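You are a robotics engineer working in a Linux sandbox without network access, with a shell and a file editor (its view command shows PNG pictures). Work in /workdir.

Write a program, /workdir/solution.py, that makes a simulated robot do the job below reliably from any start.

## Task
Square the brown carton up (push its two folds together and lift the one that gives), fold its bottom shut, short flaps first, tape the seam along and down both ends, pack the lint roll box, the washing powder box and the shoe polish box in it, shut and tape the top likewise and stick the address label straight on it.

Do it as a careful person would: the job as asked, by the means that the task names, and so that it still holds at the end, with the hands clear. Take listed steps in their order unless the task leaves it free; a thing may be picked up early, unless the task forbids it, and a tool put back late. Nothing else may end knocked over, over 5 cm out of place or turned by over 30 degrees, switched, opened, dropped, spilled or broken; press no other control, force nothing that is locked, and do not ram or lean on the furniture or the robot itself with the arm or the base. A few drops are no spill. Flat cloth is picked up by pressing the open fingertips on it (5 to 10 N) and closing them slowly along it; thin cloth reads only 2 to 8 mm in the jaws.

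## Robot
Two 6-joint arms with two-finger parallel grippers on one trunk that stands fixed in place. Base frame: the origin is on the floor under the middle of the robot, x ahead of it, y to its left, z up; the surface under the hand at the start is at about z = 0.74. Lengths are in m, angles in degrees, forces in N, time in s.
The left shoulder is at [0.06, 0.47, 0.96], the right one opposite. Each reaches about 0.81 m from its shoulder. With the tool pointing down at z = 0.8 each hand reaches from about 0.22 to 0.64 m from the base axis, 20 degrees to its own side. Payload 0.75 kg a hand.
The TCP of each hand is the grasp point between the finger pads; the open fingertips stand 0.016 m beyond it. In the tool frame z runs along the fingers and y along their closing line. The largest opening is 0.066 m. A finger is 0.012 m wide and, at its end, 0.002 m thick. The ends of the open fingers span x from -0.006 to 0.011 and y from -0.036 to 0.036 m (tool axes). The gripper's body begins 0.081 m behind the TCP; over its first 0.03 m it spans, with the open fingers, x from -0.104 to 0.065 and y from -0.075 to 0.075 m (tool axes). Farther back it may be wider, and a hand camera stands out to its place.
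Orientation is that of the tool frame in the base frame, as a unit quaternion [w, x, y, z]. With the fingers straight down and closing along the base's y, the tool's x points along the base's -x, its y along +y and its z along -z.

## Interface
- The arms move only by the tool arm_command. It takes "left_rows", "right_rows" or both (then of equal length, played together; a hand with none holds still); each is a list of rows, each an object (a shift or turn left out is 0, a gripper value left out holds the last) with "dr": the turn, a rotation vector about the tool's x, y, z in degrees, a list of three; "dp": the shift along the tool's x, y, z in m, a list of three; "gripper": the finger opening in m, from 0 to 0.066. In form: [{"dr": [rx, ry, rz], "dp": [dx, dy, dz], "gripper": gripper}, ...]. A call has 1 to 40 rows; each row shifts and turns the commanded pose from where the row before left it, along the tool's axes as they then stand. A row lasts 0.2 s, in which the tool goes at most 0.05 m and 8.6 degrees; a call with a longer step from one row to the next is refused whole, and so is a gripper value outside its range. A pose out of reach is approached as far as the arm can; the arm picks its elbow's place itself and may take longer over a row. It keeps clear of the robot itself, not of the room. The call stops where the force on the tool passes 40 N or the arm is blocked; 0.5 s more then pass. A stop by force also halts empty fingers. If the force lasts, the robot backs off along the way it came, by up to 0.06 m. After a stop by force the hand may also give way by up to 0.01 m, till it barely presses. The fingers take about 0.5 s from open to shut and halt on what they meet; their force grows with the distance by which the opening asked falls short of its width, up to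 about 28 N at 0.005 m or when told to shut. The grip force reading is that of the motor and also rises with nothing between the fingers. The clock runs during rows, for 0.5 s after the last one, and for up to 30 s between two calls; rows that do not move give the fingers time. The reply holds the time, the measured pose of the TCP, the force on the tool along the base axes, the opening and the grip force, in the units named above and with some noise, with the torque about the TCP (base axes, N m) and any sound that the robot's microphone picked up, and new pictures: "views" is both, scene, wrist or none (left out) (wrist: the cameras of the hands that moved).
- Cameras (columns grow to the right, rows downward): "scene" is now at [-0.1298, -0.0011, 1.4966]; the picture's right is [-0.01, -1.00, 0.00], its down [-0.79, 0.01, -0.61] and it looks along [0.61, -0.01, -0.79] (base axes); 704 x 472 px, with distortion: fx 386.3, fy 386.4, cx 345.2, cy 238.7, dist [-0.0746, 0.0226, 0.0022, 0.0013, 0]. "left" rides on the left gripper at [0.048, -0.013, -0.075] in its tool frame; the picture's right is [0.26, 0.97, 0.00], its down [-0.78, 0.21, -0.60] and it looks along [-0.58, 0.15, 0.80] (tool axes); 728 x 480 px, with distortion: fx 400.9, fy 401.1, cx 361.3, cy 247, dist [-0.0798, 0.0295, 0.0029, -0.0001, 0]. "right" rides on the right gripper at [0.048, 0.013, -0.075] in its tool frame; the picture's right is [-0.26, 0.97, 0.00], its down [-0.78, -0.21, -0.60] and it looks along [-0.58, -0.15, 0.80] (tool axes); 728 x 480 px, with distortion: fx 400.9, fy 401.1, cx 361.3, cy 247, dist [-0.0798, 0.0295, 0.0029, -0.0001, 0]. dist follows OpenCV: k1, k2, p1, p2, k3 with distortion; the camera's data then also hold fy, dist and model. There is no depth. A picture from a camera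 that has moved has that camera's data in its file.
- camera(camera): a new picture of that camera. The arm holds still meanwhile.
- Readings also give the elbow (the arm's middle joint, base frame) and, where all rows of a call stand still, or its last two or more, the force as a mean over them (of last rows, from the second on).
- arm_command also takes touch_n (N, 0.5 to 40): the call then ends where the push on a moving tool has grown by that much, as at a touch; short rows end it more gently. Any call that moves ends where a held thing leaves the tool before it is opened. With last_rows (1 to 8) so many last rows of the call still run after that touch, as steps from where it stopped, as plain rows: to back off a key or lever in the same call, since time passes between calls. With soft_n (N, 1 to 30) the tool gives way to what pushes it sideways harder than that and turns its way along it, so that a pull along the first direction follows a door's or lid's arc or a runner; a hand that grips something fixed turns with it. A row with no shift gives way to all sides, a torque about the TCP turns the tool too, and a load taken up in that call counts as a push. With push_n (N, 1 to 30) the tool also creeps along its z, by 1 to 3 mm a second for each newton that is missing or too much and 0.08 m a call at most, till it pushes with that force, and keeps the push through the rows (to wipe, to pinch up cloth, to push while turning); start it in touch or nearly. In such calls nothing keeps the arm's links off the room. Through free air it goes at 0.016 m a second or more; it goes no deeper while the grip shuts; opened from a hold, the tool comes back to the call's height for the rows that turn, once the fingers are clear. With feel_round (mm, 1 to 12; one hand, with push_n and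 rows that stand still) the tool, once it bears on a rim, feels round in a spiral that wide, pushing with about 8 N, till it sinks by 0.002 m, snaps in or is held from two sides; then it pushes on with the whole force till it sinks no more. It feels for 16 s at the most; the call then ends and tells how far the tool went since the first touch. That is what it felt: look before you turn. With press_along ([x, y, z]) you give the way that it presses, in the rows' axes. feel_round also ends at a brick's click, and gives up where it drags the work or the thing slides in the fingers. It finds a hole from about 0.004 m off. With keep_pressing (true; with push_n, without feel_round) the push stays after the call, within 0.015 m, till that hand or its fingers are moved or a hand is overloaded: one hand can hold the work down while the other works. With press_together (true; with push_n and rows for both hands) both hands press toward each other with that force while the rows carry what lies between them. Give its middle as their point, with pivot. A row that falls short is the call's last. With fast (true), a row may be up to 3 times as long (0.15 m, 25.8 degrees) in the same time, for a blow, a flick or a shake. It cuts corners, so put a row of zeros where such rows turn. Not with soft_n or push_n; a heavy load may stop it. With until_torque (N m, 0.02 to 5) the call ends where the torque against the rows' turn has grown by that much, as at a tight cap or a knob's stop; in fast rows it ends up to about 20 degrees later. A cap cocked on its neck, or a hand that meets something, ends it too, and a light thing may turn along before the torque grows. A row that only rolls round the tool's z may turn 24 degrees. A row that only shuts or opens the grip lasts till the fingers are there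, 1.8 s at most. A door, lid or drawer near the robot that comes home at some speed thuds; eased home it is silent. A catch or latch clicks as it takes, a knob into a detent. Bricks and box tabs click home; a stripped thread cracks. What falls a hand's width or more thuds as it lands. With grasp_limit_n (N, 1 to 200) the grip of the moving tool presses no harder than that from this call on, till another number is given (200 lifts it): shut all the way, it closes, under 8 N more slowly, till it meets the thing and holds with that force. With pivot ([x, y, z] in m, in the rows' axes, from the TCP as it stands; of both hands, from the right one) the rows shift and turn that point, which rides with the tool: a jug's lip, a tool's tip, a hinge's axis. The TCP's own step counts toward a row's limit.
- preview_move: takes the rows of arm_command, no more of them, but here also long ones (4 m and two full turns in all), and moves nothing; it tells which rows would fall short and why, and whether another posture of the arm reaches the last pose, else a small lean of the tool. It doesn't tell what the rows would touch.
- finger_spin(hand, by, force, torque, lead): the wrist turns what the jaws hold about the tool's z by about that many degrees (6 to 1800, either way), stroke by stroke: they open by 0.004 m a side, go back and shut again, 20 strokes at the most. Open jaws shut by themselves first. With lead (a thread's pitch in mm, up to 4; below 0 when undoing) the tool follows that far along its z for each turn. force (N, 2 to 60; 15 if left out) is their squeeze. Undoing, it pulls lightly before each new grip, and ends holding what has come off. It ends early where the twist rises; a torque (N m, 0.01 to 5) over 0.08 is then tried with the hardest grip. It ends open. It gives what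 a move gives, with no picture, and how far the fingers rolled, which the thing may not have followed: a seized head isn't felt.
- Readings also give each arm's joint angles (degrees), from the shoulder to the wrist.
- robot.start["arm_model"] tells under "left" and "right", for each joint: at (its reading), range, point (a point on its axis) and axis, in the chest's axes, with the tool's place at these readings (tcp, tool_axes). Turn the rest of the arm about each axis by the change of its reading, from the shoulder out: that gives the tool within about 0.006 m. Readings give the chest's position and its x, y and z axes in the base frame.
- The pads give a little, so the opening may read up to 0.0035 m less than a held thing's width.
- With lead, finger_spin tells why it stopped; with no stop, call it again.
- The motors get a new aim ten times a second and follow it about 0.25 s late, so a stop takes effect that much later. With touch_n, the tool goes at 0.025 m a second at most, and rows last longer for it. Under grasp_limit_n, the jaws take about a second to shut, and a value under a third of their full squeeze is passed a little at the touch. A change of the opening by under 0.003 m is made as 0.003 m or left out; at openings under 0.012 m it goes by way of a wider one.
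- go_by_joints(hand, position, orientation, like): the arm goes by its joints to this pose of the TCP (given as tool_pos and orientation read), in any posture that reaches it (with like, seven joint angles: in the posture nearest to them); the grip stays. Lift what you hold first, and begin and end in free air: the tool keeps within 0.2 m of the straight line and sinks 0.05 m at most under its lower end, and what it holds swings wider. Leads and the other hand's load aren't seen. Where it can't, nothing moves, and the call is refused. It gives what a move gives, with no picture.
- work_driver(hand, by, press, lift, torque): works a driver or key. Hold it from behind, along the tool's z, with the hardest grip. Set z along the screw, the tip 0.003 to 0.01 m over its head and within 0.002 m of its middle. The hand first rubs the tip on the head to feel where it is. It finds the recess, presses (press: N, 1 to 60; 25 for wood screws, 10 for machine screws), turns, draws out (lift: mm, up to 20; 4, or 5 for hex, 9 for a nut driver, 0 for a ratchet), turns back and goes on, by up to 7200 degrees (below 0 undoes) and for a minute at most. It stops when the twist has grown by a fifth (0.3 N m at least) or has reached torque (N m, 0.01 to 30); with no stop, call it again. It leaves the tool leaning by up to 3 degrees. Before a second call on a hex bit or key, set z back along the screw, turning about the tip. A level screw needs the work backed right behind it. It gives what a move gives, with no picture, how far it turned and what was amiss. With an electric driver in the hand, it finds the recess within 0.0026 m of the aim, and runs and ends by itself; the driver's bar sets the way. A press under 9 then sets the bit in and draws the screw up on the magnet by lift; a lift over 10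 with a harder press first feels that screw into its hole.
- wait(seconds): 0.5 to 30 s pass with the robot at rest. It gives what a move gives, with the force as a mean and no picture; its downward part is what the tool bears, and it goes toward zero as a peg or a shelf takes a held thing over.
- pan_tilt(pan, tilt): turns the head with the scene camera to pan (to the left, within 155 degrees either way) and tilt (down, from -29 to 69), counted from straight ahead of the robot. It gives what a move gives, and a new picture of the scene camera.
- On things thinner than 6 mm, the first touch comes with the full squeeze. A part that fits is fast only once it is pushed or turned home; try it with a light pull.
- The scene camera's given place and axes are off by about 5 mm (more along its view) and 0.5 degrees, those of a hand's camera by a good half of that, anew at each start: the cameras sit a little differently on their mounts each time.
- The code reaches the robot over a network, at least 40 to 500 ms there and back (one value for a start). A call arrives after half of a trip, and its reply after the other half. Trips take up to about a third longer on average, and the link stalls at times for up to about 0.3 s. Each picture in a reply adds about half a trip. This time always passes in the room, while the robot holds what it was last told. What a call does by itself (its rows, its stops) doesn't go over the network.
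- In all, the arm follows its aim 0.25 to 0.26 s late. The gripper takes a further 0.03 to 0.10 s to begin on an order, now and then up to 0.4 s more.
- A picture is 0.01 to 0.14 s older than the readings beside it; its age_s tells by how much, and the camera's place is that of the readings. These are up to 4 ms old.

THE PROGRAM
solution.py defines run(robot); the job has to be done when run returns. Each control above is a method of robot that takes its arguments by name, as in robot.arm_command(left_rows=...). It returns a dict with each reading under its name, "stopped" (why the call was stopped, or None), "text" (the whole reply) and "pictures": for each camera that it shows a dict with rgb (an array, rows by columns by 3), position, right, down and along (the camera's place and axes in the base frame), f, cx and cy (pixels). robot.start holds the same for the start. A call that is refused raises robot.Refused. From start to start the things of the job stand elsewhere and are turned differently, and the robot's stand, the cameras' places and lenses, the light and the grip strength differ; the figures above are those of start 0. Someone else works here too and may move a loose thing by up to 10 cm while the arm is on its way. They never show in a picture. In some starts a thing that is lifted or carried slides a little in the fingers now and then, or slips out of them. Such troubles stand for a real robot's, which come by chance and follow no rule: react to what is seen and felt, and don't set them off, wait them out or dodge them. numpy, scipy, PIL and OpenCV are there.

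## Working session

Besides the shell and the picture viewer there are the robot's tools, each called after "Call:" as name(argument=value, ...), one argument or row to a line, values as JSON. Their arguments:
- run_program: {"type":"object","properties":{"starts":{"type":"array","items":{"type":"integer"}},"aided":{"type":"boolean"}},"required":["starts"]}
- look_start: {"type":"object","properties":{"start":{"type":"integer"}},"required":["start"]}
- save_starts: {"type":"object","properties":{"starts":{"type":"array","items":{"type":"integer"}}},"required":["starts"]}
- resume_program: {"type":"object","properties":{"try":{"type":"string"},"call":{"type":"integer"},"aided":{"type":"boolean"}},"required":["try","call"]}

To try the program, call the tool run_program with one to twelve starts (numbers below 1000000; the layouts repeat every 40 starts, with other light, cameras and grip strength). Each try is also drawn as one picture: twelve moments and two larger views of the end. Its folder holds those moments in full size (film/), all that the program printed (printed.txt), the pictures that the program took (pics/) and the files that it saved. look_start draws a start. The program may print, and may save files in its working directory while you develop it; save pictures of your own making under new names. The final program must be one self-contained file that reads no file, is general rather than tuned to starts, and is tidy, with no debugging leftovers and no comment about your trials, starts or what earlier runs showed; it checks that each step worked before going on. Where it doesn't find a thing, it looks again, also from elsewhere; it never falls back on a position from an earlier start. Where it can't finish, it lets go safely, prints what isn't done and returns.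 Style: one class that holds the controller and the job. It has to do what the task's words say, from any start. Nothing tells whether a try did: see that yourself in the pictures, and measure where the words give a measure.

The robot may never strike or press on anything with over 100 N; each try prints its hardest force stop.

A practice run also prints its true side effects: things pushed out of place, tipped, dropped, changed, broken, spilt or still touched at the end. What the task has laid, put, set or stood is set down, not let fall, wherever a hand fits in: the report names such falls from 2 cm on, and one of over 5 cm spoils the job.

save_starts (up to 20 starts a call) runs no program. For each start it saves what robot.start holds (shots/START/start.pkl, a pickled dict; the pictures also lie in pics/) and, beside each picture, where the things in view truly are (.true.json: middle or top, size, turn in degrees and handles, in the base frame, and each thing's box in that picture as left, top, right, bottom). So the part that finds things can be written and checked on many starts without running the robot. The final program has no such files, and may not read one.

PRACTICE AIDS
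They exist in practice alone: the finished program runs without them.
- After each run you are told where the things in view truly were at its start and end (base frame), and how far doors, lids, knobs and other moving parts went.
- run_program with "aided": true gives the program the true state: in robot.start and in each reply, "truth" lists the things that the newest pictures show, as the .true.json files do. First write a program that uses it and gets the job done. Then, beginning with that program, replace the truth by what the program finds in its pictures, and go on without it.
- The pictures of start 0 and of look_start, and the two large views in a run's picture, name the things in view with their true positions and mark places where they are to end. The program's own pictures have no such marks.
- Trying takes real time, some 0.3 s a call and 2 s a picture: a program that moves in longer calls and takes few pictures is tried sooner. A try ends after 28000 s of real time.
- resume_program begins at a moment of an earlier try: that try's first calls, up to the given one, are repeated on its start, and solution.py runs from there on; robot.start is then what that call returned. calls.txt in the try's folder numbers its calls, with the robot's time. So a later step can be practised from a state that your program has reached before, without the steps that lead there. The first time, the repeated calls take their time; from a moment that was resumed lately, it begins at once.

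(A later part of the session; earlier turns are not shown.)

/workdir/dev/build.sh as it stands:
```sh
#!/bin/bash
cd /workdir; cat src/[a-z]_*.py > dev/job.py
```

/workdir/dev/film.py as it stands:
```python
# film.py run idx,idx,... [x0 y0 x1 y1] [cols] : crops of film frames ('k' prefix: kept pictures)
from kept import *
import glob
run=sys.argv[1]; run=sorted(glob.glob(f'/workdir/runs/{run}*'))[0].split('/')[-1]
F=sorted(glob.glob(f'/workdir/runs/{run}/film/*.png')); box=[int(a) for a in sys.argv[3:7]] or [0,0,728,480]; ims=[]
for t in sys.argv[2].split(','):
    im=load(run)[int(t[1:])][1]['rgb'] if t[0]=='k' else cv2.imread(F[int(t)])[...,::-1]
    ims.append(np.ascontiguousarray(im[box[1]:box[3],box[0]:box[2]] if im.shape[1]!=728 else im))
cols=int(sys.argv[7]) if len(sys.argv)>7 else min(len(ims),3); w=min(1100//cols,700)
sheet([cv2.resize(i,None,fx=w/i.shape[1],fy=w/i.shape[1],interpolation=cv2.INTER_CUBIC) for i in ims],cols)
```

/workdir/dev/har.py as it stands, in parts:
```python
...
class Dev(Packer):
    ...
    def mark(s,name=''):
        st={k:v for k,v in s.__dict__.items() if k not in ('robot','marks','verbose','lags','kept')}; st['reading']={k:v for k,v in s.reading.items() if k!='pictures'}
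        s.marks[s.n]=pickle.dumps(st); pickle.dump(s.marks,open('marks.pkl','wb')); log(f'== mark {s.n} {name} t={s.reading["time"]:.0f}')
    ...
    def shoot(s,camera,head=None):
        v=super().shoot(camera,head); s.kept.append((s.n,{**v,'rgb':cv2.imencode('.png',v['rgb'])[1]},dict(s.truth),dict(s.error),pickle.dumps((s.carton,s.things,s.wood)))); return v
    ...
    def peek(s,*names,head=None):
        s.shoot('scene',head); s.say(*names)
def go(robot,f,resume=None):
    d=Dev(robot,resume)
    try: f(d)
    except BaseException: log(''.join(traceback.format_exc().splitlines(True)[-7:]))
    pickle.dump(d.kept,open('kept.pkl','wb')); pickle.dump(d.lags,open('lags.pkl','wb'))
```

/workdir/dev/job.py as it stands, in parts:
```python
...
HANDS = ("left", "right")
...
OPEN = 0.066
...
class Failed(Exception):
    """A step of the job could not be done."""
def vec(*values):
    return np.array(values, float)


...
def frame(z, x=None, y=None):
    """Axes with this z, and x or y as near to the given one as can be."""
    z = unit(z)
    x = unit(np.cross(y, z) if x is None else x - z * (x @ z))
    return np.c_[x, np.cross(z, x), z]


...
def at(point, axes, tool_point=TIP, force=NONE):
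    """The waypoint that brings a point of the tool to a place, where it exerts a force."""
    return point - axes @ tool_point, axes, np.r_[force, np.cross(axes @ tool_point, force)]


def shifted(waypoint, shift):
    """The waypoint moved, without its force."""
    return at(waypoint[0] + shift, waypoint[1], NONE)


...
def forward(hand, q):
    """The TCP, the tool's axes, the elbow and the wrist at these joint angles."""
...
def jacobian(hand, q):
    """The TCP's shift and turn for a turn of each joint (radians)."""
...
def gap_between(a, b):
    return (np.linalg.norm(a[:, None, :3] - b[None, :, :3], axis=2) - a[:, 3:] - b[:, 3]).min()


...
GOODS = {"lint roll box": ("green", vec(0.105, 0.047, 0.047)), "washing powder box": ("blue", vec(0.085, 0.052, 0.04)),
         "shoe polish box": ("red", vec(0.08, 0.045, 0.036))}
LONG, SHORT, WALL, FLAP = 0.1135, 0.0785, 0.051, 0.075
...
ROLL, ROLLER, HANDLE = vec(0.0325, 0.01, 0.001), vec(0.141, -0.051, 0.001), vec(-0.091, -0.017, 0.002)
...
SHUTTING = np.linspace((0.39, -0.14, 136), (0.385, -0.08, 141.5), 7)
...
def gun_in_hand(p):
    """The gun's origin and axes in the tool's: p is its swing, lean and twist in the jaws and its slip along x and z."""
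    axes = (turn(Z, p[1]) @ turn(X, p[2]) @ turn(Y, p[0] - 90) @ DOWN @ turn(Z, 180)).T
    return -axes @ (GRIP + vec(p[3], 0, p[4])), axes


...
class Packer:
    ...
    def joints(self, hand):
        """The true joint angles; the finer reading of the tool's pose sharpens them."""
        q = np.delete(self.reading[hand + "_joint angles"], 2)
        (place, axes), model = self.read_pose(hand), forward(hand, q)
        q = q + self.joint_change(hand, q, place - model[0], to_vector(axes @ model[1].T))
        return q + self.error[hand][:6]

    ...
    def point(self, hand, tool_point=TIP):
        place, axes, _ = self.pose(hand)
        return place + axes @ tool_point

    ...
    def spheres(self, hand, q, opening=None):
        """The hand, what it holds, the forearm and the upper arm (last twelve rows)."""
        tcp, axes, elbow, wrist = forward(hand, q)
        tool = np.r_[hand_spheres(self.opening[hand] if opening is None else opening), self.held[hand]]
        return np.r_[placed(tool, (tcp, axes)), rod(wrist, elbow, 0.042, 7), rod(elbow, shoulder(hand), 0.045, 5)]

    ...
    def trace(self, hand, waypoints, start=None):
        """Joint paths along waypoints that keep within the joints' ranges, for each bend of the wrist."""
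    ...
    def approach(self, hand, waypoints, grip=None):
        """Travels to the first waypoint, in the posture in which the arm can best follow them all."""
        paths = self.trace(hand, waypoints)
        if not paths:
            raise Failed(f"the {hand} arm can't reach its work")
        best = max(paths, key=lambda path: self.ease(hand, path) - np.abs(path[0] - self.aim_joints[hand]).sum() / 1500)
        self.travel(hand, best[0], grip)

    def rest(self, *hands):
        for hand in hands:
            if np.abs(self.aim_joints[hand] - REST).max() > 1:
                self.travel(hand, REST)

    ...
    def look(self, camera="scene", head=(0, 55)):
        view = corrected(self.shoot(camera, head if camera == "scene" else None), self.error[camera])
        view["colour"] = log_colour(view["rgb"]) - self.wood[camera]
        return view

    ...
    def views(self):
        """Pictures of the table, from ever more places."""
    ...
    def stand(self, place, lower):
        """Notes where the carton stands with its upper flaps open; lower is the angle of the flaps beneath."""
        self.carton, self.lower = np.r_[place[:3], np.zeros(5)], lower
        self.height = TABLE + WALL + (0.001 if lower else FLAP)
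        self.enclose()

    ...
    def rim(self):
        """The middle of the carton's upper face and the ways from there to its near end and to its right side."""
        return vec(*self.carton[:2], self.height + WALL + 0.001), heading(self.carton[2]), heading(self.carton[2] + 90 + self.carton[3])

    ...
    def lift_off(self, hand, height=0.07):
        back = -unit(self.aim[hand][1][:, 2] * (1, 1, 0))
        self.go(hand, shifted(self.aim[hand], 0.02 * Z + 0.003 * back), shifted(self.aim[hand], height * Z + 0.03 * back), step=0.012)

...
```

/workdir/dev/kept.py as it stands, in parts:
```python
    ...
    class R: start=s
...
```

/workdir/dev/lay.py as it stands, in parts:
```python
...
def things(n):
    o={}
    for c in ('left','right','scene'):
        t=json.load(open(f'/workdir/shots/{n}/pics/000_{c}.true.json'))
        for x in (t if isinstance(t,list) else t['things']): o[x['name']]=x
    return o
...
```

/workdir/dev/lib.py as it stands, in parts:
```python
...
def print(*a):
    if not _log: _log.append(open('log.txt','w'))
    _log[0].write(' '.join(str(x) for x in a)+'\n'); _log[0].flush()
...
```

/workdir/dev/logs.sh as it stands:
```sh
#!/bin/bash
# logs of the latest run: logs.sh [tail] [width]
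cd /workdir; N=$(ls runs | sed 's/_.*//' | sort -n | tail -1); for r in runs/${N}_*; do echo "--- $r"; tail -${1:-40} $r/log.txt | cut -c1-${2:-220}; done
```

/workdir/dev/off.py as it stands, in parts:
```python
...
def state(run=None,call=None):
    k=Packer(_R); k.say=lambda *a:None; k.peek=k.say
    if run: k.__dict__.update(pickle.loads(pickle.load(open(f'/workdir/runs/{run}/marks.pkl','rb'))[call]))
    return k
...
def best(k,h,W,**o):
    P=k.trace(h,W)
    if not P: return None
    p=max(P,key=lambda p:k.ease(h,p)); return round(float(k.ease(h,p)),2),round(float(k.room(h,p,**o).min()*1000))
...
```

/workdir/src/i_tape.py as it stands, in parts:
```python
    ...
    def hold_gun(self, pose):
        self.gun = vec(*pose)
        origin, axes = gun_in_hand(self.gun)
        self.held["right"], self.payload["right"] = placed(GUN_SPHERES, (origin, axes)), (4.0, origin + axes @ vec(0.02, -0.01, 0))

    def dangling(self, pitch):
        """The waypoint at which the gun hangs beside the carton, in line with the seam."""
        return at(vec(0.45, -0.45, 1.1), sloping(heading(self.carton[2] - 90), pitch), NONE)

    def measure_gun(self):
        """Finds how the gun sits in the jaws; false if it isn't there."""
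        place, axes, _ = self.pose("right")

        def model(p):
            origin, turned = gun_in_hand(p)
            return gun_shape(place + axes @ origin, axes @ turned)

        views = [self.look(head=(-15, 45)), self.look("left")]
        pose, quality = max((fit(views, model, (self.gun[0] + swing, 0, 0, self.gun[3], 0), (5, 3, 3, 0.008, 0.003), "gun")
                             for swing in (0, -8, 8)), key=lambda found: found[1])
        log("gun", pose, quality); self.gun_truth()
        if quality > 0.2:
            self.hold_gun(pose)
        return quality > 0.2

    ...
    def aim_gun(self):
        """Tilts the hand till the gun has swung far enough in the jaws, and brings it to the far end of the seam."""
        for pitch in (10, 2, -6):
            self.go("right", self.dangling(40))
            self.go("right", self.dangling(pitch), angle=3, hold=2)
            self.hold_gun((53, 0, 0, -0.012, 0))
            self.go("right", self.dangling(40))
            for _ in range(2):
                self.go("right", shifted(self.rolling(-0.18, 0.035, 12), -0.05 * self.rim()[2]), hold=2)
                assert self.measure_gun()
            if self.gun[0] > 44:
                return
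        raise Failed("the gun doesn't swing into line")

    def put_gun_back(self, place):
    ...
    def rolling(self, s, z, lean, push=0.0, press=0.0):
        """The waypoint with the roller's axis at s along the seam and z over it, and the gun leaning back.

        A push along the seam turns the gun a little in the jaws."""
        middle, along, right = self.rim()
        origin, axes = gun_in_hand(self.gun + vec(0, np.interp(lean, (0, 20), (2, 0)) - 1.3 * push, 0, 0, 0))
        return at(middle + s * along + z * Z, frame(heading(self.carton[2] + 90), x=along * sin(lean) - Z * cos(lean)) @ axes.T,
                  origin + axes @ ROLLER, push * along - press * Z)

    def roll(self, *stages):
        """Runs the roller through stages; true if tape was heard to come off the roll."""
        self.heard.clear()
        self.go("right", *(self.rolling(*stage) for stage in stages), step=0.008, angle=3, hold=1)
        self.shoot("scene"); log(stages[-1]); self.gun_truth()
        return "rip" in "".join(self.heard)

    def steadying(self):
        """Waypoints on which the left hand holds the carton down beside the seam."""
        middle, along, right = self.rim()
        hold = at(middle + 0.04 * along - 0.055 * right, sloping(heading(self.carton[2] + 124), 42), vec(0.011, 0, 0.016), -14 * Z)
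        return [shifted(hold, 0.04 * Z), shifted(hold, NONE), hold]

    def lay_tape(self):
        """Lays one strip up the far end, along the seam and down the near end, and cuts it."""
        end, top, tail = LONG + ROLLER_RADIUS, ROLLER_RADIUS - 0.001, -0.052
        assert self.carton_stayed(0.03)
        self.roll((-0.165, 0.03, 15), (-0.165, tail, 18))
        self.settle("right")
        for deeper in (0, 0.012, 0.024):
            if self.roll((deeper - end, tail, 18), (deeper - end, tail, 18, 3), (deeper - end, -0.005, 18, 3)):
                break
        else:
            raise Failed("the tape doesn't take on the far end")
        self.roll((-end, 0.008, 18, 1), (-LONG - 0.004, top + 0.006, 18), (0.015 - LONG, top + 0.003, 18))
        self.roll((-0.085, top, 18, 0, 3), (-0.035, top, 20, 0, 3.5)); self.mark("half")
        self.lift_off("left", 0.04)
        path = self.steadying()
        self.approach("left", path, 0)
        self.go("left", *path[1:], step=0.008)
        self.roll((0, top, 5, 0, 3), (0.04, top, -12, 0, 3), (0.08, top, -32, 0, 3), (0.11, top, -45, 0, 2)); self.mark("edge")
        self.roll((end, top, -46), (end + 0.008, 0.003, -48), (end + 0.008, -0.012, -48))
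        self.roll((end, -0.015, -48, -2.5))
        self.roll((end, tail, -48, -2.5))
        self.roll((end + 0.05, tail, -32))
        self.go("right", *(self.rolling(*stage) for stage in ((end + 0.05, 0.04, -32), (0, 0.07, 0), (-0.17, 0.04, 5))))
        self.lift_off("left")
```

Call:
resume_program(
  try="097_start0",
  call=249,
  aided=true,
)

```text
start 0: the program ran to its end; ended at 452 s after 22 calls; force stops 0; side effects: post carton back bottom is still touched; post carton front bottom is still touched; post gun is still touched; picture: runs/103_start0/film.png
truly, at the start (base frame, m): brown carton middle [0.405, 0.005, 0.742], turned -90.0 degrees; lint roll box middle [0.595, 0.079, 0.763], turned 138.0 degrees; brown carton inside top [0.36, 0.005, 0.818], turned -90.0 degrees; washing powder box middle [0.629, -0.098, 0.76], turned 10.0 degrees; shoe polish box middle [0.6, -0.205, 0.758], turned -177.0 degrees; address label middle [0.55, 0.22, 0.815], turned -90.0 degrees; brown carton back bottom flap middle [0.316, -0.145, 0.751], turned to 0.0 degrees (shut 90.0, open 0.0); brown carton back wall middle [0.405, -0.145, 0.751], turned to 178.0 degrees (shut 90.0, open 0.0); brown carton left bottom flap middle [0.32, 0.04, 0.748], turned to 0.0 degrees (shut 90.0, open 0.0); brown carton front bottom flap middle [0.316, 0.005, 0.742], turned to 0.0 degrees (shut 90.0, open 0.0); brown carton back top flap middle [0.494, -0.145, 0.751], turned to 0.0 degrees (shut 90.0, open 0.0); brown carton left wall middle [0.405, 0.04, 0.748], turned to 2.0 degrees (shut 90.0, open 0.0); brown carton left top flap middle [0.49, 0.04, 0.748], turned to 0.0 degrees (shut 90.0, open 0.0); brown carton front top flap middle [0.494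, 0.005, 0.742], turned to 0.0 degrees (shut 90.0, open 0.0); label feeder middle [0.576, 0.22, 0.777], turned -90.0 degrees; red tape gun middle [0.444, -0.403, 0.769], turned 5.0 degrees
truly, at the end (base frame, m): brown carton middle [0.34, -0.213, 0.866], turned -43.0 degrees; lint roll box middle [0.595, 0.079, 0.763], turned 138.0 degrees; brown carton inside top [0.392, -0.156, 0.911], turned -43.0 degrees; washing powder box middle [0.629, -0.098, 0.76], turned 10.0 degrees; address label middle [0.55, 0.22, 0.815], turned -90.0 degrees; brown carton left bottom flap middle [0.338, -0.107, 0.913], turned to 90.0 degrees (shut 90.0, open 0.0); brown carton left wall middle [0.311, -0.081, 0.866], turned to 89.5 degrees (shut 90.0, open 0.0); brown carton back bottom flap middle [0.419, -0.129, 0.917], turned to 90.3 degrees (shut 90.0, open 0.0); brown carton front bottom flap middle [0.366, -0.185, 0.917], turned to 90.3 degrees (shut 90.0, open 0.0); brown carton back wall middle [0.445, -0.101, 0.866], turned to 90.5 degrees (shut 90.0, open 0.0); red tape gun middle [0.457, -0.474, 0.987], turned -141.0 degrees; brown carton right bottom flap middle [0.447, -0.207, 0.908], turned to 97.8 degrees (shut 90.0, open 0.0); brown carton left top flap middle [0.311, -0.081, 0.781], turned to 0.0 degrees (shut 90.0, open 0.0); brown carton front top flap middle [0.342, -0.211, 0.778], turned to 3.7 degrees (shut 90.0, open 0.0); brown carton right wall middle [0.475, -0.233, 0.866], turned to 89.5 degrees (shut 90.0, open 0.0); label feeder middle [0.576, 0.22, 0.777], turned -90.0 degrees
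truly, parts that move: brown carton back bottom flap turns from 90 (shut) to 0 (open) degrees: 0 at the start, 0 to 90.3 on the way, 90.3 at the end; brown carton back wall turns from 90 (shut) to 0 (open) degrees: 178 at the start, 90.5 to 178 on the way, 90.5 at the end; brown carton left bottom flap turns from 90 (shut) to 0 (open) degrees: 0 at the start, 0 to 90 on the way, 90 at the end; brown carton front bottom flap turns from 90 (shut) to 0 (open) degrees: 0 at the start, 0 to 90.3 on the way, 90.3 at the end; brown carton back top flap turns from 90 (shut) to 0 (open) degrees: 0 at the start, 0 to 0 on the way, 0 at the end; brown carton left wall turns from 90 (shut) to 0 (open) degrees: 2 at the start, 2 to 89.5 on the way, 89.5 at the end; brown carton left top flap turns from 90 (shut) to 0 (open) degrees: 0 at the start, 0 to 0 on the way, 0 at the end; brown carton front top flap turns from 90 (shut) to 0 (open) degrees: 0 at the start, 0 to 3.8 on the way, 3.7 at the end
```

```bash
cd /workdir && dev/logs.sh 50 | sed 's/  */ /g; s/ C \[.*//; s/ grip \[[^]]*\]//; s/ r \[.*heard/ heard/'; python dev/film.py 103 k-8,k-7,k-5,k-3,k-2 200 100 620 400 3
```

```text
--- runs/103_start0
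refine gun [ 0.445 -0.403 4.735] [-0.004 -0.001 -0.014] 0.3819465588350179
pinch 0.0227
 ~~~~~~~^^^^^^^^^^^^^^^^^^^^^^^^^^^^^^^^^^^^^^^^^^^^^^^^^^^^^^^^^^^^^^^^^^^^^^^^^^^^^^^^^
 File "/workdir/dev/job.py", line 837, in go
 return self.move({hand: waypoints}, grip=None if grip is None else {hand: grip}, **options)
 ~~~~~~~~~^^^^^^^^^^^^^^^^^^^^^^^^^^^^^^^^^^^^^^^^^^^^^^^^^^^^^^^^^^^^^^^^^^^^^^^^^^^
 File "/workdir/dev/job.py", line 827, in move
 raise Failed(f"the {hand} arm can't follow its path")
job.Failed: the right arm can't follow its path
Traceback (most recent call last):
  File "/workdir/dev/film.py", line 7, in <module>
    im=load(run)[int(t[1:])][1]['rgb'] if t[0]=='k' else cv2.imread(F[int(t)])[...,::-1]
       ~~~~~~~~~^^^^^^^^^^^^
IndexError: list index out of range
```

View /workdir/tmp/m.png

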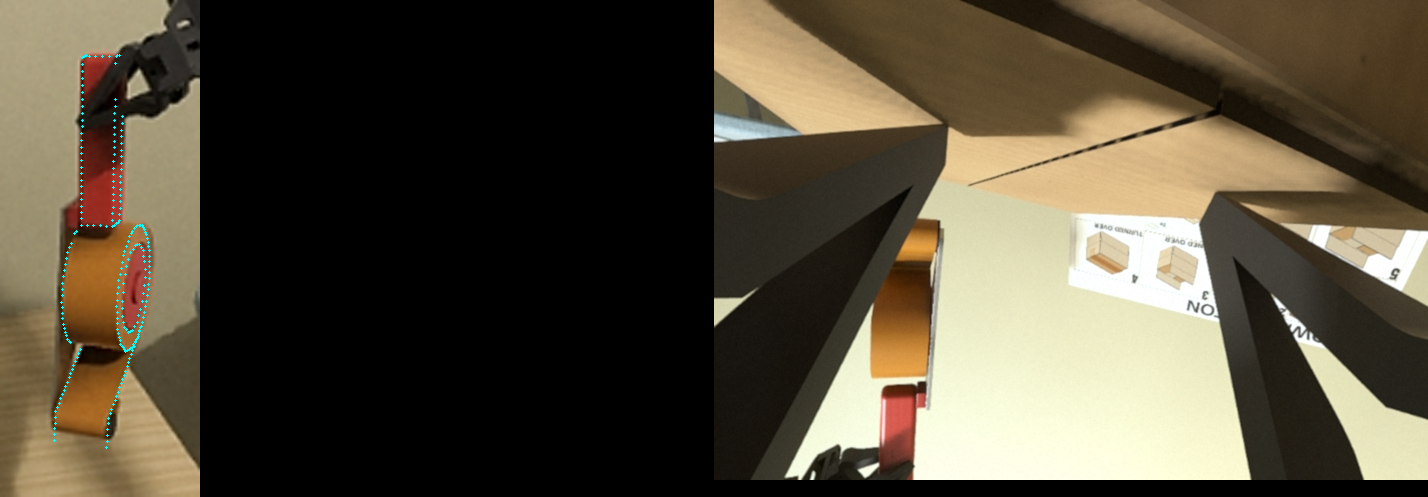

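```bash
cd /workdir && sed -i 's/shifted(self.rolling(-0.18, 0.035, 12), -0.05 \* self.rim()\[2\])/shifted(self.rolling(-0.16, 0.035, 0), -0.045 * self.rim()[2])/' src/i_tape.py && dev/build.sh && python - <<'E'
import sys; sys.path.insert(0,'/workdir/dev')
from off import *
d=state('098_start0',278)
for sw in (35,40,45,53,62):
  o=[]
  for pl in (SHUTTING[0],SHUTTING[-1]):
    for low in (0,90):
        d.stand(pl+(0.005,-.015,0),low); d.hold_gun((sw,0,0,-.016,0)); o.append(best(d,'right',[d.dangling(40),shifted(d.rolling(-0.16, 0.035, 0), -0.045 * d.rim()[2]),d.rolling(-.165,.03,15),d.rolling(-.165,-.052,18)],ignore=[*GOODS,'carton'],partner=False))
  print(sw,o)
E
```

```text
35 [None, (1.0, 38), None, None]
40 [None, (1.0, 38), None, (0.88, 38)]
45 [(0.81, 81), (1.0, 38), None, (1.0, 38)]
53 [(1.0, 82), (1.0, 38), (0.87, 82), (1.0, 38)]
62 [(1.0, 84), (1.0, 38), (1.0, 84), (1.0, 38)]
```

Call:
resume_program(
  try="097_start0",
  call=249,
  aided=true,
)

```text
start 0: the program ran to its end; ended at 556 s after 71 calls; force stops 0; side effects: none; picture: runs/104_start0/film.png
truly, at the start (base frame, m): brown carton middle [0.405, 0.005, 0.742], turned -90.0 degrees; lint roll box middle [0.595, 0.079, 0.763], turned 138.0 degrees; brown carton inside top [0.36, 0.005, 0.818], turned -90.0 degrees; washing powder box middle [0.629, -0.098, 0.76], turned 10.0 degrees; shoe polish box middle [0.6, -0.205, 0.758], turned -177.0 degrees; address label middle [0.55, 0.22, 0.815], turned -90.0 degrees; brown carton back bottom flap middle [0.316, -0.145, 0.751], turned to 0.0 degrees (shut 90.0, open 0.0); brown carton back wall middle [0.405, -0.145, 0.751], turned to 178.0 degrees (shut 90.0, open 0.0); brown carton left bottom flap middle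 [0.32, 0.04, 0.748], turned to 0.0 degrees (shut 90.0, open 0.0); brown carton front bottom flap middle [0.316, 0.005, 0.742], turned to 0.0 degrees (shut 90.0, open 0.0); brown carton back top flap middle [0.494, -0.145, 0.751], turned to 0.0 degrees (shut 90.0, open 0.0); brown carton left wall middle [0.405, 0.04, 0.748], turned to 2.0 degrees (shut 90.0, open 0.0); brown carton left top flap middle [0.49, 0.04, 0.748], turned to 0.0 degrees (shut 90.0, open 0.0); brown carton front top flap middle [0.494, 0.005, 0.742], turned to 0.0 degrees (shut 90.0, open 0.0); label feeder middle [0.576, 0.22, 0.777], turned -90.0 degrees; red tape gun middle [0.444, -0.403, 0.769], turned 5.0 degrees
truly, at the end (base frame, m): brown carton middle [0.34, -0.212, 0.866], turned -43.0 degrees; lint roll box middle [0.595, 0.079, 0.763], turned 138.0 degrees; brown carton inside top [0.392, -0.155, 0.911], turned -43.0 degrees; washing powder box middle [0.629, -0.098, 0.76], turned 10.0 degrees; shoe polish box middle [0.6, -0.205, 0.758], turned -177.0 degrees; address label middle [0.55, 0.22, 0.815], turned -90.0 degrees; red tape gun middle [0.439, -0.414, 0.769], turned 3.0 degrees; twin castor middle [0.555, 0.482, 0.784], turned -90.0 degrees; twin castor middle [0.555, 0.558, 0.784], turned -90.0 degrees; brown carton front bottom flap middle [0.366, -0.184, 0.918], turned to 89.2 degrees (shut 90.0, open 0.0); twin castor middle [0.635, 0.482, 0.784], turned -90.0 degrees; twin castor middle [0.635, 0.558, 0.784], turned -90.0 degrees; castor block middle [0.595, 0.53, 0.753], turned -90.0 degrees; brown carton back bottom flap middle [0.42, -0.128, 0.917], turned to 90.0 degrees (shut 90.0, open 0.0); brown carton front top flap middle [0.341, -0.211, 0.778], turned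 to 2.0 degrees (shut 90.0, open 0.0)
truly, parts that move: brown carton back bottom flap turns from 90 (shut) to 0 (open) degrees: 0 at the start, 0 to 90.3 on the way, 90 at the end; brown carton back wall turns from 90 (shut) to 0 (open) degrees: 178 at the start, 90.5 to 178 on the way, 90.5 at the end; brown carton left bottom flap turns from 90 (shut) to 0 (open) degrees: 0 at the start, 0 to 90 on the way, 89.7 at the end; brown carton front bottom flap turns from 90 (shut) to 0 (open) degrees: 0 at the start, 0 to 90.3 on the way, 89.2 at the end; brown carton back top flap turns from 90 (shut) to 0 (open) degrees: 0 at the start, 0 to 0 on the way, 0 at the end; brown carton left wall turns from 90 (shut) to 0 (open) degrees: 2 at the start, 2 to 89.5 on the way, 89.5 at the end; brown carton left top flap turns from 90 (shut) to 0 (open) degrees: 0 at the start, 0 to 0 on the way, 0 at the end; brown carton front top flap turns from 90 (shut) to 0 (open) degrees: 0 at the start, 0 to 3.8 on the way, 2 at the end
```

```bash
cd /workdir && dev/logs.sh 50 | sed 's/  */ /g; s/ C \[.*//; s/ grip \[[^]]*\]//; s/ r \[.*heard/ heard/'; python dev/film.py 104 k-8,k-7,k-5,k-3,k-2 200 100 620 400 3
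```

```text
--- runs/104_start0
refine gun [ 0.445 -0.403 4.735] [-0.004 -0.001 -0.014] 0.3819465588350179
pinch 0.0232
gun [48.809 0.327 0.099 -0.016 -0.001] 0.3724676764239656
#270 T gun sw 48.2 play 0.3 roller s,t,z [-0.172 -0.073 0.032] lean -1
gun [48.444 0.013 0.127 -0.015 -0.001] 0.3602300602004171
#273 T gun sw 47.8 play 0.7 roller s,t,z [-0.173 -0.057 0.037] lean -1
== mark 273 ready t=455
stayed [ 0.393 -0.154 137.339 1.267 92.726 88.886 95.566 90.675] 0.24684212759389132
#274 T KB=90 carton:[0.34, -0.213, 0.866] y-43 t90 fB=90 fT=4 lB=90 lw=90 rB=98
(-0.165, -0.052, 18)
#276 T gun sw 48.4 play 0.2 roller s,t,z [-0.171 -0.005 -0.053] lean 18
(-0.126, -0.005, 18, 3)
#278 T gun sw 47.3 play -3.3 roller s,t,z [-0.118 -0.01 0.005] lean 20
#279 heard: rip
(-0.114, -0.005, 18, 3)
#280 T gun sw 48.5 play -2.0 roller s,t,z [-0.092 -0.007 0.012] lean 22
(-0.0985, 0.014499999999999999, 18)
#282 T gun sw 48.1 play -2.1 roller s,t,z [-0.114 -0.006 0.012] lean 16
(-0.035, 0.0115, 20, 0, 3.5)
#284 T gun sw 48.4 play -0.0 roller s,t,z [-0.047 -0.002 0.011] lean 20
== mark 284 half t=476
#291 heard: snap, rip, rip
#292 heard: snap
(0.11, 0.0115, -45, 0, 2)
#293 T gun sw 48.8 play 1.7 roller s,t,z [ 0.111 -0.002 0.013] lean -44
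== mark 293 edge t=499
(0.134, -0.012, -48)
#295 T gun sw 48.3 play 1.7 roller s,t,z [ 0.13 -0.004 -0.003] lean -48
(0.126, -0.015, -48, -2.5)
#297 T gun sw 48.7 play 5.7 roller s,t,z [ 0.126 -0.002 -0.013] lean -47
(0.126, -0.052, -48, -2.5)
#299 T gun sw 49.5 play 6.6 roller s,t,z [ 0.125 0. -0.046] lean -47
(0.176, -0.052, -32)
#301 T gun sw 48.7 play 6.3 roller s,t,z [ 0.185 -0. -0.058] lean -29
== mark 303 laid t=518
#307 T KB=90 carton:[0.34, -0.212, 0.866] y-43 t90 fB=89 fT=2 lB=90 lw=90 rB=98
#307 T gun sw 12.9 play 0.3 roller s,t,z [-0.338 0.098 -0.048] lean -20
#309 T KB=90 carton:[0.34, -0.212, 0.866] y-43 t90 fB=89 fT=2 gun:[0.438, -0.412, 0.772] y2 t5 lB=90 lw=90 rB=98
#319 T KB=90 carton:[0.34, -0.212, 0.866] y-43 t90 fB=89 fT=2 gun:[0.439, -0.414, 0.769] y3 t0 lB=90 lw=90 rB=98
== mark 320 back t=556
```

View /workdir/tmp/m.png

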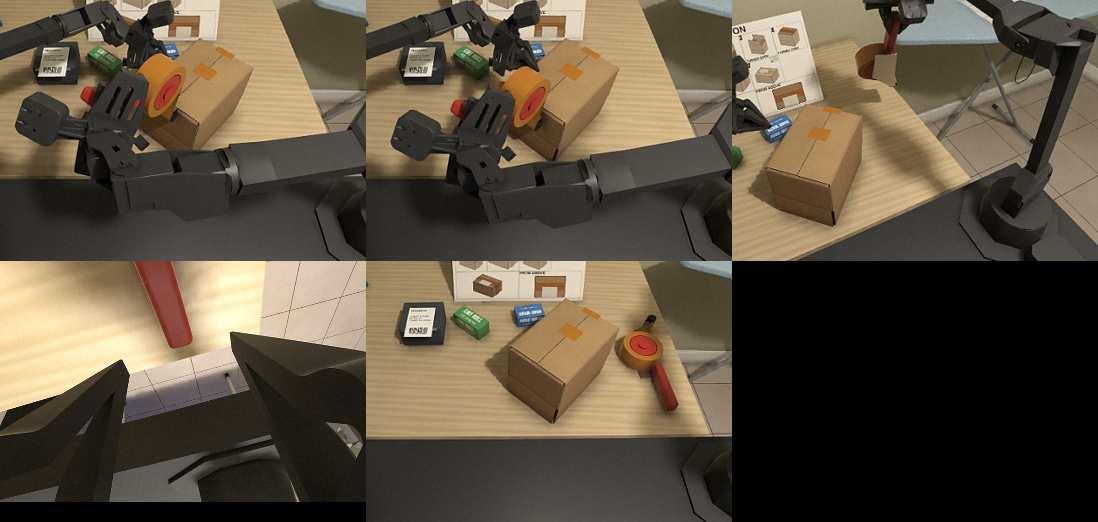

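```bash
cd /workdir && cat > tmp/b.py <<'E'
import sys; sys.path.insert(0,'/workdir/dev')
from off import *
for run,mk in (('099_start0',282),('101_start0',305),('104_start0',273)):
    d=state(run,mk); o,R=gun_in_hand(d.gun); rp=o+R@ROLLER; m,a,r=d.rim(); print(run)
    for h,q,lag,drag,trim,load in pickle.load(open(f'/workdir/runs/{run}/lags.pkl','rb')):
        p,A=forward(h,q)[:2]; x=p+A@rp-m
        if h!='right' or abs(x@r)>.03 or abs(x@a)>.2: continue
        J=jacobian(h,q); B=np.array([J.T@np.r_[f,np.cross(A@rp,f)] for f in (a,-Z)]).T/STIFFNESS[:,None]
        w=1/(FRICTION+.1); F=np.linalg.lstsq(B*w[:,None],(lag+trim*0)*w,rcond=None)[0]
        print(f's {x@a:.3f} z {x[2]:.3f} cmd {load[:3]@a:.1f} {-load[2]:.1f} est',(F+(load[:3]@a,-load[2])).round(1),'lag',lag.round(1))
E
python tmp/b.py
```

```text
099_start0
s -0.197 z 0.022 cmd 0.0 -0.0 est [-0.7 -1.3] lag [-0.4  0.2  0.2  0.1 -0.  -0.3]
s -0.155 z -0.047 cmd 0.0 -0.0 est [0.4 0.5] lag [ 0.   0.3 -0.2 -0.3  0.1  0.3]
s -0.155 z -0.047 cmd 0.0 -0.0 est [0.1 0.9] lag [ 0.1  0.1 -0.1 -0.2  0.  -0.3]
s -0.100 z -0.036 cmd 4.0 -0.0 est [4.2 0.5] lag [ 0.2 -0.6  0.2 -0.1 -0.4 -0. ]
s -0.100 z 0.004 cmd 4.0 -0.0 est [4.4 0.5] lag [ 0.1  0.1  0.1 -0.5 -0.5  0.3]
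s -0.064 z 0.028 cmd 1.0 1.0 est [0.2 1.2] lag [-0.3 -0.6 -0.3 -0.3  0.2 -0.8]
s -0.061 z 0.017 cmd 0.0 3.5 est [0.1 2.7] lag [ 0.1 -1.   0.5  0.4 -0.3  0.4]
s -0.061 z -0.004 cmd 0.0 3.5 est [0.3 8.2] lag [ 0.4  0.2  1.  -0.2 -0.2 -1.4]
101_start0
s -0.008 z 0.011 cmd 0.0 3.0 est [0.4 3.4] lag [ 0.2 -0.7  0.  -0.2 -0.   0.4]
s 0.032 z 0.013 cmd 0.0 3.0 est [ 0.3 -0.4] lag [ 0.4 -0.5  0.3 -0.5 -0.2 -0.1]
s 0.073 z 0.016 cmd 0.0 3.0 est [-0.5  2.9] lag [-0.  -0.4  0.2  0.4 -0.2 -0.7]
s 0.104 z 0.017 cmd 0.0 2.5 est [-1.   2.8] lag [-0.2 -0.4  0.1  0.6 -0.1 -0.9]
s 0.107 z 0.013 cmd -2.0 -0.0 est [-0.7 -0.3] lag [ 0.7  0.  -0.1  1.  -0.2  0.3]
s 0.104 z -0.029 cmd -2.5 -0.0 est [-0.8  7.8] lag [ 0.7  0.4  0.3  2.7 -0.5  6.9]
s 0.155 z -0.043 cmd 0.0 -0.0 est [ 1.6 12.8] lag [ 0.3  0.2  1.   2.8 -0.2  7.6]
s -0.108 z 0.079 cmd 0.0 -0.0 est [0.1 0.9] lag [-0.  -0.4  0.1  0.2  0.4 -0.1]
104_start0
s -0.165 z -0.052 cmd 0.0 -0.0 est [0.5 0.3] lag [ 0.   0.2 -0.6 -0.3  0.5  0.5]
s -0.110 z 0.003 cmd 3.0 -0.0 est [2.2 3. ] lag [-0.2  0.3 -0.  -0.7 -0.2 -2.2]
s -0.098 z 0.003 cmd 3.0 -0.0 est [-0.2  0.5] lag [-1.1  0.   0.6 -0.6 -0.7 -3.2]
s -0.099 z 0.014 cmd 0.0 -0.0 est [-0.1  0.7] lag [-0.1 -0.3 -0.1 -0.1  0.4 -0.4]
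s -0.035 z 0.011 cmd 0.0 3.5 est [-0.2  2.7] lag [ 0.  -0.5  0.3  0.5 -0.   0.1]
s 0.103 z 0.017 cmd 0.0 2.0 est [ 44.8 -55.2] lag [ 16.9  19.  -14.4 -17.3  16.5   2.9]
s 0.103 z 0.017 cmd 0.0 2.0 est [-0.3 -0.2] lag [ 0.  -0.2  0.2 -0.2  0.  -1.9]
s 0.127 z -0.006 cmd 0.0 -0.0 est [-0.4  0.2] lag [-0.   0.   0.2  0.4 -0.2 -0.3]
s 0.109 z 0.002 cmd -2.5 -0.0 est [-3.1  0. ] lag [-0.2 -0.5  0.3  0.1 -0.1 -0.5]
s 0.109 z -0.035 cmd -2.5 -0.0 est [-3.1  1. ] lag [-0.1  0.2 -0.2  0.6 -0.1  0.1]
s 0.168 z -0.048 cmd 0.0 -0.0 est [0.1 0. ] lag [ 0.1 -0.7 -0.2  0.2 -0.  -0. ]
s -0.176 z 0.039 cmd 0.0 -0.0 est [-0.  -0.1] lag [ 0.1  0.2 -0.   0.3  0.2 -0.2]
```

```bash
cd /workdir && python - <<'E'
s=open('src/i_tape.py').read()
s=s.replace("np.interp(lean, (0, 20), (2, 0)) - 1.3 * push","np.clip(np.interp(lean, (0, 20), (2, 0)) - 1.5 * push, -8, 8)")
s=s.replace("42), vec(0.011, 0, 0.016), -14 * Z)","42), vec(0.011, 0, 0.016), -19 * Z)")
a=s.index("        for deeper in"); b=s.index("        self.roll((end + 0.05, tail, -32))")
s=s[:a]+'''        for push in (5.5, 7, 8.5):
            if self.roll((-end, tail, 18), (-end, tail, 18, push), (-end, -0.012, 18, push), (-end, -0.012, 18)):
                break
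        else:
            raise Failed("the tape doesn't take on the far end")
        self.roll((-end, top + 0.004, 18), (0.016 - LONG, top + 0.005, 18))
        self.roll((0.018 - LONG, top, 18, 0.5, 6.5))
        self.roll((-0.035, top, 18, 0.5, 6.5)); self.mark("half")
        self.lift_off("left", 0.04)
        path = self.steadying()
        self.approach("left", path, 0)
        self.go("left", *path[1:], step=0.008)
        self.roll(*((s, top, lean, 0.5, 6.5) for s, lean in ((0, 4), (0.04, -13), (0.08, -33), (0.104, -44)))); self.mark("edge")
        self.roll((0.108, top, -45), (end, top, -46), (end + 0.006, 0.003, -48), (end + 0.004, -0.016, -48))
        self.roll((end, -0.018, -48, -5.5))
        self.roll((end, tail - 0.004, -48, -5.5))
'''+s[b:]
open('src/i_tape.py','w').write(s)
E
dev/build.sh; cat > solution.py <<'E'
import sys; sys.path.insert(0,'/workdir/dev')
from har import *
def f(d):
    d.lay_tape(); d.mark('laid'); d.put_gun_back(d.things['gun']); d.rest('left')
    m,a,r=d.rim(); d.approach('right',[at(m-.22*a+.05*Z,frame(-Z+.3*a,x=-a))]); d.shoot('right'); d.rest(*HANDS); d.peek('red tape gun',head=(0,55)); d.mark('back')
def run(robot): go(robot,f,('104_start0',273))
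E
```

```text
(no output)
```

Call:
resume_program(
  try="104_start0",
  call=273,
  aided=true,
)

```text
start 0: the program ran to its end; ended at 558 s after 49 calls; force stops 0; side effects: none; picture: runs/105_start0/film.png
truly, at the start (base frame, m): brown carton middle [0.405, 0.005, 0.742], turned -90.0 degrees; lint roll box middle [0.595, 0.079, 0.763], turned 138.0 degrees; brown carton inside top [0.36, 0.005, 0.818], turned -90.0 degrees; washing powder box middle [0.629, -0.098, 0.76], turned 10.0 degrees; shoe polish box middle [0.6, -0.205, 0.758], turned -177.0 degrees; address label middle [0.55, 0.22, 0.815], turned -90.0 degrees; brown carton back bottom flap middle [0.316, -0.145, 0.751], turned to 0.0 degrees (shut 90.0, open 0.0); brown carton back wall middle [0.405, -0.145, 0.751], turned to 178.0 degrees (shut 90.0, open 0.0); brown carton left bottom flap middle [0.32, 0.04, 0.748], turned to 0.0 degrees (shut 90.0, open 0.0); brown carton front bottom flap middle [0.316, 0.005, 0.742], turned to 0.0 degrees (shut 90.0, open 0.0); brown carton back top flap middle [0.494, -0.145, 0.751], turned to 0.0 degrees (shut 90.0, open 0.0); brown carton left wall middle [0.405, 0.04, 0.748], turned to 2.0 degrees (shut 90.0, open 0.0); brown carton left top flap middle [0.49, 0.04, 0.748], turned to 0.0 degrees (shut 90.0, open 0.0); brown carton front top flap middle [0.494, 0.005, 0.742], turned to 0.0 degrees (shut 90.0, open 0.0); label feeder middle [0.576, 0.22, 0.777], turned -90.0 degrees; red tape gun middle [0.444, -0.403, 0.769], turned 5.0 degrees
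truly, at the end (base frame, m): brown carton middle [0.289, -0.169, 0.866], turned -41.0 degrees; lint roll box middle [0.595, 0.079, 0.763], turned 138.0 degrees; brown carton inside top [0.34, -0.111, 0.911], turned -41.0 degrees; washing powder box middle [0.629, -0.098, 0.76], turned 10.0 degrees; shoe polish box middle [0.6, -0.205, 0.758], turned -177.0 degrees; address label middle [0.55, 0.22, 0.815], turned -90.0 degrees; red tape gun middle [0.44, -0.416, 0.769], turned 1.0 degrees; twin castor middle [0.555, 0.482, 0.784], turned -90.0 degrees; twin castor middle [0.555, 0.558, 0.784], turned -90.0 degrees; brown carton front bottom flap middle [0.307, -0.148, 0.944], turned to 45.5 degrees (shut 90.0, open 0.0); brown carton right bottom flap middle [0.398, -0.161, 0.908], turned to 97.7 degrees (shut 90.0, open 0.0); brown carton right wall middle [0.426, -0.187, 0.866], turned to 87.7 degrees (shut 90.0, open 0.0); twin castor middle [0.635, 0.482, 0.784], turned -90.0 degrees; twin castor middle [0.635, 0.558, 0.784], turned -90.0 degrees; castor block middle [0.595, 0.53, 0.753], turned -90.0 degrees
truly, parts that move: brown carton back bottom flap turns from 90 (shut) to 0 (open) degrees: 0 at the start, 0 to 90.3 on the way, 53.3 at the end; brown carton back wall turns from 90 (shut) to 0 (open) degrees: 178 at the start, 90.1 to 178 on the way, 92.3 at the end; brown carton left bottom flap turns from 90 (shut) to 0 (open) degrees: 0 at the start, 0 to 90 on the way, 88.5 at the end; brown carton front bottom flap turns from 90 (shut) to 0 (open) degrees: 0 at the start, 0 to 90.3 on the way, 45.5 at the end; brown carton back top flap turns from 90 (shut) to 0 (open) degrees: 0 at the start, 0 to 1.3 on the way, 1.3 at the end; brown carton left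 wall turns from 90 (shut) to 0 (open) degrees: 2 at the start, 2 to 89.9 on the way, 87.7 at the end; brown carton left top flap turns from 90 (shut) to 0 (open) degrees: 0 at the start, 0 to 0 on the way, 0 at the end; brown carton front top flap turns from 90 (shut) to 0 (open) degrees: 0 at the start, 0 to 3.8 on the way, 0.8 at the end
```

```bash
cd /workdir && dev/logs.sh 50 | sed 's/  */ /g; s/ grip \[[^]]*\]//; s/ r \[.*heard/ heard/; s/ e \[.*//'; python dev/film.py 105 k-2,k-1 200 100 620 400 2
```

```text
--- runs/105_start0
stayed [ 0.394 -0.154 136.922 1.7 93.273 91.71 95.605 90.194] 0.2423283480776503
#274 T KB=90 carton:[0.34, -0.213, 0.866] y-43 t90 fB=90 fT=4 lB=90 lw=90 rB=98
(-0.165, -0.052, 18)
#276 T gun sw 48.2 play 0.7 roller s,t,z [-0.17 -0.005 -0.047] lean 18 C [ 0.392 -0.157] -43.0 90 w0.0218
#278 heard: rip
(-0.126, -0.012, 18)
#279 T gun sw 44.3 play -2.4 roller s,t,z [-0.139 -0.02 -0.024] lean 16 C [ 0.392 -0.156] -43.0 90 w0.0221
(-0.0975, 0.0165, 18)
#281 T gun sw 44.1 play -2.1 roller s,t,z [-0.118 -0.021 0.005] lean 16 C [ 0.392 -0.156] -43.0 90 w0.0221
(-0.0955, 0.0115, 18, 0.5, 6.5)
#283 T gun sw 43.8 play -1.0 roller s,t,z [-0.118 -0.021 0.007] lean 16 C [ 0.392 -0.156] -43.0 90 w0.0219
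(-0.035, 0.0115, 18, 0.5, 6.5)
#285 T gun sw 43.5 play -6.7 roller s,t,z [-0.12 -0.022 0.005] lean 5 C [ 0.392 -0.156] -43.0 90 w0.023
== mark 285 half t=474
#293 heard: snap
(0.104, 0.0115, -44, 0.5, 6.5)
#294 T gun sw 46.3 play -2.0 roller s,t,z [ 0.023 -0.014 0.01 ] lean -46 C [ 0.34 -0.11] -41.0 90 w0.0222
== mark 294 edge t=498
(0.13, -0.016, -48)
#296 T gun sw 46.4 play -0.1 roller s,t,z [ 0.033 -0.019 0.011] lean -54 C [ 0.34 -0.11] -41.0 90 w0.0218
(0.126, -0.018, -48, -5.5)
#298 T gun sw 46.3 play 1.6 roller s,t,z [-0.003 -0.011 0.018] lean -58 C [ 0.34 -0.11] -41.0 90 w0.0218
(0.126, -0.055999999999999994, -48, -5.5)
#300 T gun sw 46.7 play 0.2 roller s,t,z [-0.018 -0.016 0.01 ] lean -64 C [ 0.34 -0.11] -41.0 90 w0.0218
(0.176, -0.052, -32)
#302 T gun sw 47.6 play -8.7 roller s,t,z [ 0.018 -0.021 0.01 ] lean -51 C [ 0.34 -0.11] -41.0 90 w0.0243
== mark 304 laid t=518
#308 T KB=53 carton:[0.289, -0.169, 0.866] y-41 t90 fB=46 lB=88 lw=88 rB=98
#308 T gun sw 13.2 play -0.5 roller s,t,z [-0.405 0.108 -0.057] lean -20 C [ 0.339 -0.112] -41.0 90 w0.0218
#310 T KB=53 carton:[0.289, -0.169, 0.866] y-41 t90 fB=46 gun:[0.44, -0.414, 0.771] y2 t5 lB=88 lw=88 rB=98
#322 T KB=53 carton:[0.289, -0.169, 0.866] y-41 t90 fB=46 gun:[0.44, -0.416, 0.769] y1 t0 lB=88 lw=88 rB=98
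== mark 322 back t=558
```

```bash
cd /workdir && python - <<'E'
import sys; sys.path.insert(0,'/workdir/dev')
from off import *
d=state('098_start0',278)
for dx,L in itertools.product((.025,.04),(3,18)):
 SEQ=((-.16,.03,L),(-.16,-.05,L),(-.126,-.05,L,5),(-.126,.02,L,5),(-.09,.0125,L),(-.03,.012,L),(.04,.012,-13),(.08,.012,-33),(.113,.012,-45),(.126,0,-48,-5),(.126,-.055,-48,-5),(.175,-.05,-30),(.175,.04,-30))
 for sw in (15,22,30,40):
  o=[]
  for pl in (SHUTTING[0],SHUTTING[-1]):
        d.stand(pl+(0.003,-.012,0),0); d.hold_gun((sw,0,0,dx,0)); o.append(best(d,'right',[d.rolling(*x) for x in SEQ],ignore=['carton',*GOODS],partner=False))
  d.stand(SHUTTING[0]+(0.003,-.012,0),0); P=d.trace('right',[d.rolling(-.035,.012,L)])
  print(dx,L,sw,o,P and round(1000*gap_between(d.spheres('right',P[0][0]),d.spheres('left',d.aim_joints['left']))))
E
```

```text
0.025 3 15 [None, None] 77
0.025 3 22 [None, None] 77
0.025 3 30 [None, None] 77
0.025 3 40 [(1.0, 73), (0.53, 58)] 77
0.025 18 15 [None, None] 71
0.025 18 22 [None, None] 71
0.025 18 30 [None, None] 71
0.025 18 40 [(1.0, 73), None] 71
0.04 3 15 [None, None] 76
0.04 3 22 [None, None] 76
0.04 3 30 [(0.59, 72), None] 76
0.04 3 40 [(1.0, 72), (0.9, 60)] 76
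0.04 18 15 [None, None] 71
0.04 18 22 [None, None] 71
0.04 18 30 [(0.53, 72), None] 71
0.04 18 40 [(1.0, 72), (0.73, 60)] 71
```

```bash
cd /workdir && for r in 102 104 105; do echo $r; grep "T gun" runs/${r}_start0/log.txt | sed 's/  */ /g; s/roller.*//; s/T gun//' | tr '\n' ';'; echo; done; sed -n '274,282p' runs/105_start0/calls.txt | cut -c1-200
```

```text
102
#269  sw 58.4 play -0.1 grip [-0.011 -0.007 -0.001] ;#272  sw 57.9 play -0.0 grip [-0.011 -0.006 -0.001] ;#274  sw 57.6 play -1.7 grip [-0.011 -0.006 -0.001] ;#276  sw 57.3 play -2.4 grip [-0.01 -0.007 -0.001] ;#278  sw 57.4 play -3.9 grip [-0.011 -0.006 -0.001] ;#280  sw 57.8 play -2.0 grip [-0.011 -0.006 -0.001] ;#282  sw 57.3 play -6.8 grip [-0.014 -0.005 -0.002] ;#291  sw 57.2 play 1.5 grip [-0.018 -0.007 -0.001] ;#293  sw 57.6 play 1.7 grip [-0.018 -0.007 -0. ] ;#295  sw 57.9 play 1.5 grip [-0.019 -0.006 0. ] ;#297  sw 58.3 play -0.2 grip [-0.019 -0.004 -0. ] ;#299  sw 59.2 play -7.1 grip [-0.017 -0.005 -0.001] ;#305  sw 12.7 play 0.1 grip [-0.023 0.003 -0.016] ;
104
#270  sw 48.2 play 0.3 grip [-0.014 -0.007 -0.003] ;#273  sw 47.8 play 0.7 grip [-0.014 -0.007 -0.003] ;#276  sw 48.4 play 0.2 grip [-0.013 -0.007 -0.003] ;#278  sw 47.3 play -3.3 grip [-0.012 -0.006 -0.003] ;#280  sw 48.5 play -2.0 grip [-0.01 -0.005 -0.001] ;#282  sw 48.1 play -2.1 grip [-0.01 -0.006 -0.003] ;#284  sw 48.4 play -0.0 grip [-0.009 -0.007 -0.002] ;#293  sw 48.8 play 1.7 grip [-0.014 -0.007 -0. ] ;#295  sw 48.3 play 1.7 grip [-0.014 -0.007 -0.001] ;#297  sw 48.7 play 5.7 grip [-0.015 -0.008 -0. ] ;#299  sw 49.5 play 6.6 grip [-0.015 -0.006 -0. ] ;#301  sw 48.7 play 6.3 grip [-0.013 -0.009 -0.001] ;#307  sw 12.9 play 0.3 grip [-0.019 0.003 -0.016] ;
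105
#276  sw 48.2 play 0.7 grip [-0.012 -0.007 -0.003] ;#279  sw 44.3 play -2.4 grip [-0.016 -0.006 -0.004] ;#281  sw 44.1 play -2.1 grip [-0.016 -0.007 -0.004] ;#283  sw 43.8 play -1.0 grip [-0.015 -0.007 -0.005] ;#285  sw 43.5 play -6.7 grip [-0.015 -0.006 -0.005] ;#294  sw 46.3 play -2.0 grip [-0.02 -0.007 -0.002] ;#296  sw 46.4 play -0.1 grip [-0.021 -0.005 -0.003] ;#298  sw 46.3 play 1.6 grip [-0.021 -0.005 -0.003] ;#300  sw 46.7 play 0.2 grip [-0.021 -0.005 -0.004] ;#302  sw 47.6 play -8.7 grip [-0.021 -0.006 -0.005] ;#308  sw 13.2 play -0.5 grip [-0.025 0.004 -0.017] ;
274 456.7 s pan_tilt
275 462.7 s arm_command
276 462.8 s camera
277 463.9 s arm_command
278 467.9 s arm_command
279 468.0 s camera
280 470.5 s arm_command
281 470.6 s camera
282 471.9 s arm_command
```

```bash
cd /workdir && python - <<'E'
s=open('src/i_tape.py').read()
s=s.replace('''self.look("left")]
''','''self.look("left")]
        views[1]["arms"][0] = self.spheres("left", self.joints("left"), OPEN + 0.02)
''').replace("-0.045 * self.rim()[2]","-0.025 * self.rim()[2]")
s=s.replace('''    def steadying(self):''','''    def roller_lead(self):
        """How far the roller has run ahead of its aim, as it does when it loses what it bears on."""
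        origin, axes = gun_in_hand(self.gun)
        roller = origin + axes @ ROLLER
        lead = self.point("right", roller) - self.aim["right"][0] - self.aim["right"][1] @ roller
        log("lead", lead @ self.rim()[1], lead[2])
        return lead

    def steadying(self):''')
a=s.index("        for push in (5.5"); b=s.index("        self.roll((end + 0.05, tail, -32))")
s=s[:a]+'''        for push in (5, 6.5, 8):
            if self.roll((-end - 0.005, tail, 18), (-end, tail, 18, push), (-end, -0.016, 18, push)):
                break
        else:
            raise Failed("the tape doesn't take on the far end")
        self.roll((-end, -0.005, 18, push - 0.5), (-end, 0.006, 18, 3.2))
        for z in (0.014, 0.022, 0.03):
            self.roll((-end, z, 18, 3.2))
            if self.roller_lead() @ self.rim()[1] > 0.012:
                break
        self.roll((-0.095, z, 18), (-0.09, top, 18, 0.5, 6.5))
        self.measure_gun()
        self.roll((-0.035, top, 18, 0.5, 6.5)); self.roller_lead(); self.mark("half")
        self.measure_gun()
        self.lift_off("left", 0.04)
        path = self.steadying()
        self.approach("left", path, 0)
        self.go("left", *path[1:], step=0.008)
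        self.roll(*((s, top, lean, 0.5, 6.5) for s, lean in ((0, 4), (0.04, -13), (0.08, -33), (0.11, -45)))); self.mark("edge")
        for s in end + np.arange(4) * 0.008:
            self.roll((s, top, -46, 0, 6))
            if self.roller_lead()[2] < -0.014:
                break
        self.roll((end, -0.02, -48, -5.5)); self.roller_lead()
        self.roll((end, tail - 0.004, -48, -5.5)); self.roller_lead()
'''+s[b:]
open('src/i_tape.py','w').write(s)
E
dev/build.sh; cat > dev/g.sh <<'E'
#!/bin/bash
/workdir/dev/logs.sh ${1:-60} | sed 's/  */ /g; s/ grip \[\([^ ]*\) [^]]*\]/ \1/; s/ r \[.*heard/ heard/; s/ w0.*//; s/T gun //; s/roller s,t,z//; s/np.float64//g' | sed -E 's/([0-9]\.[0-9]{3})[0-9]+/\1/g'
E
chmod +x dev/g.sh
```

```text
(no output)
```

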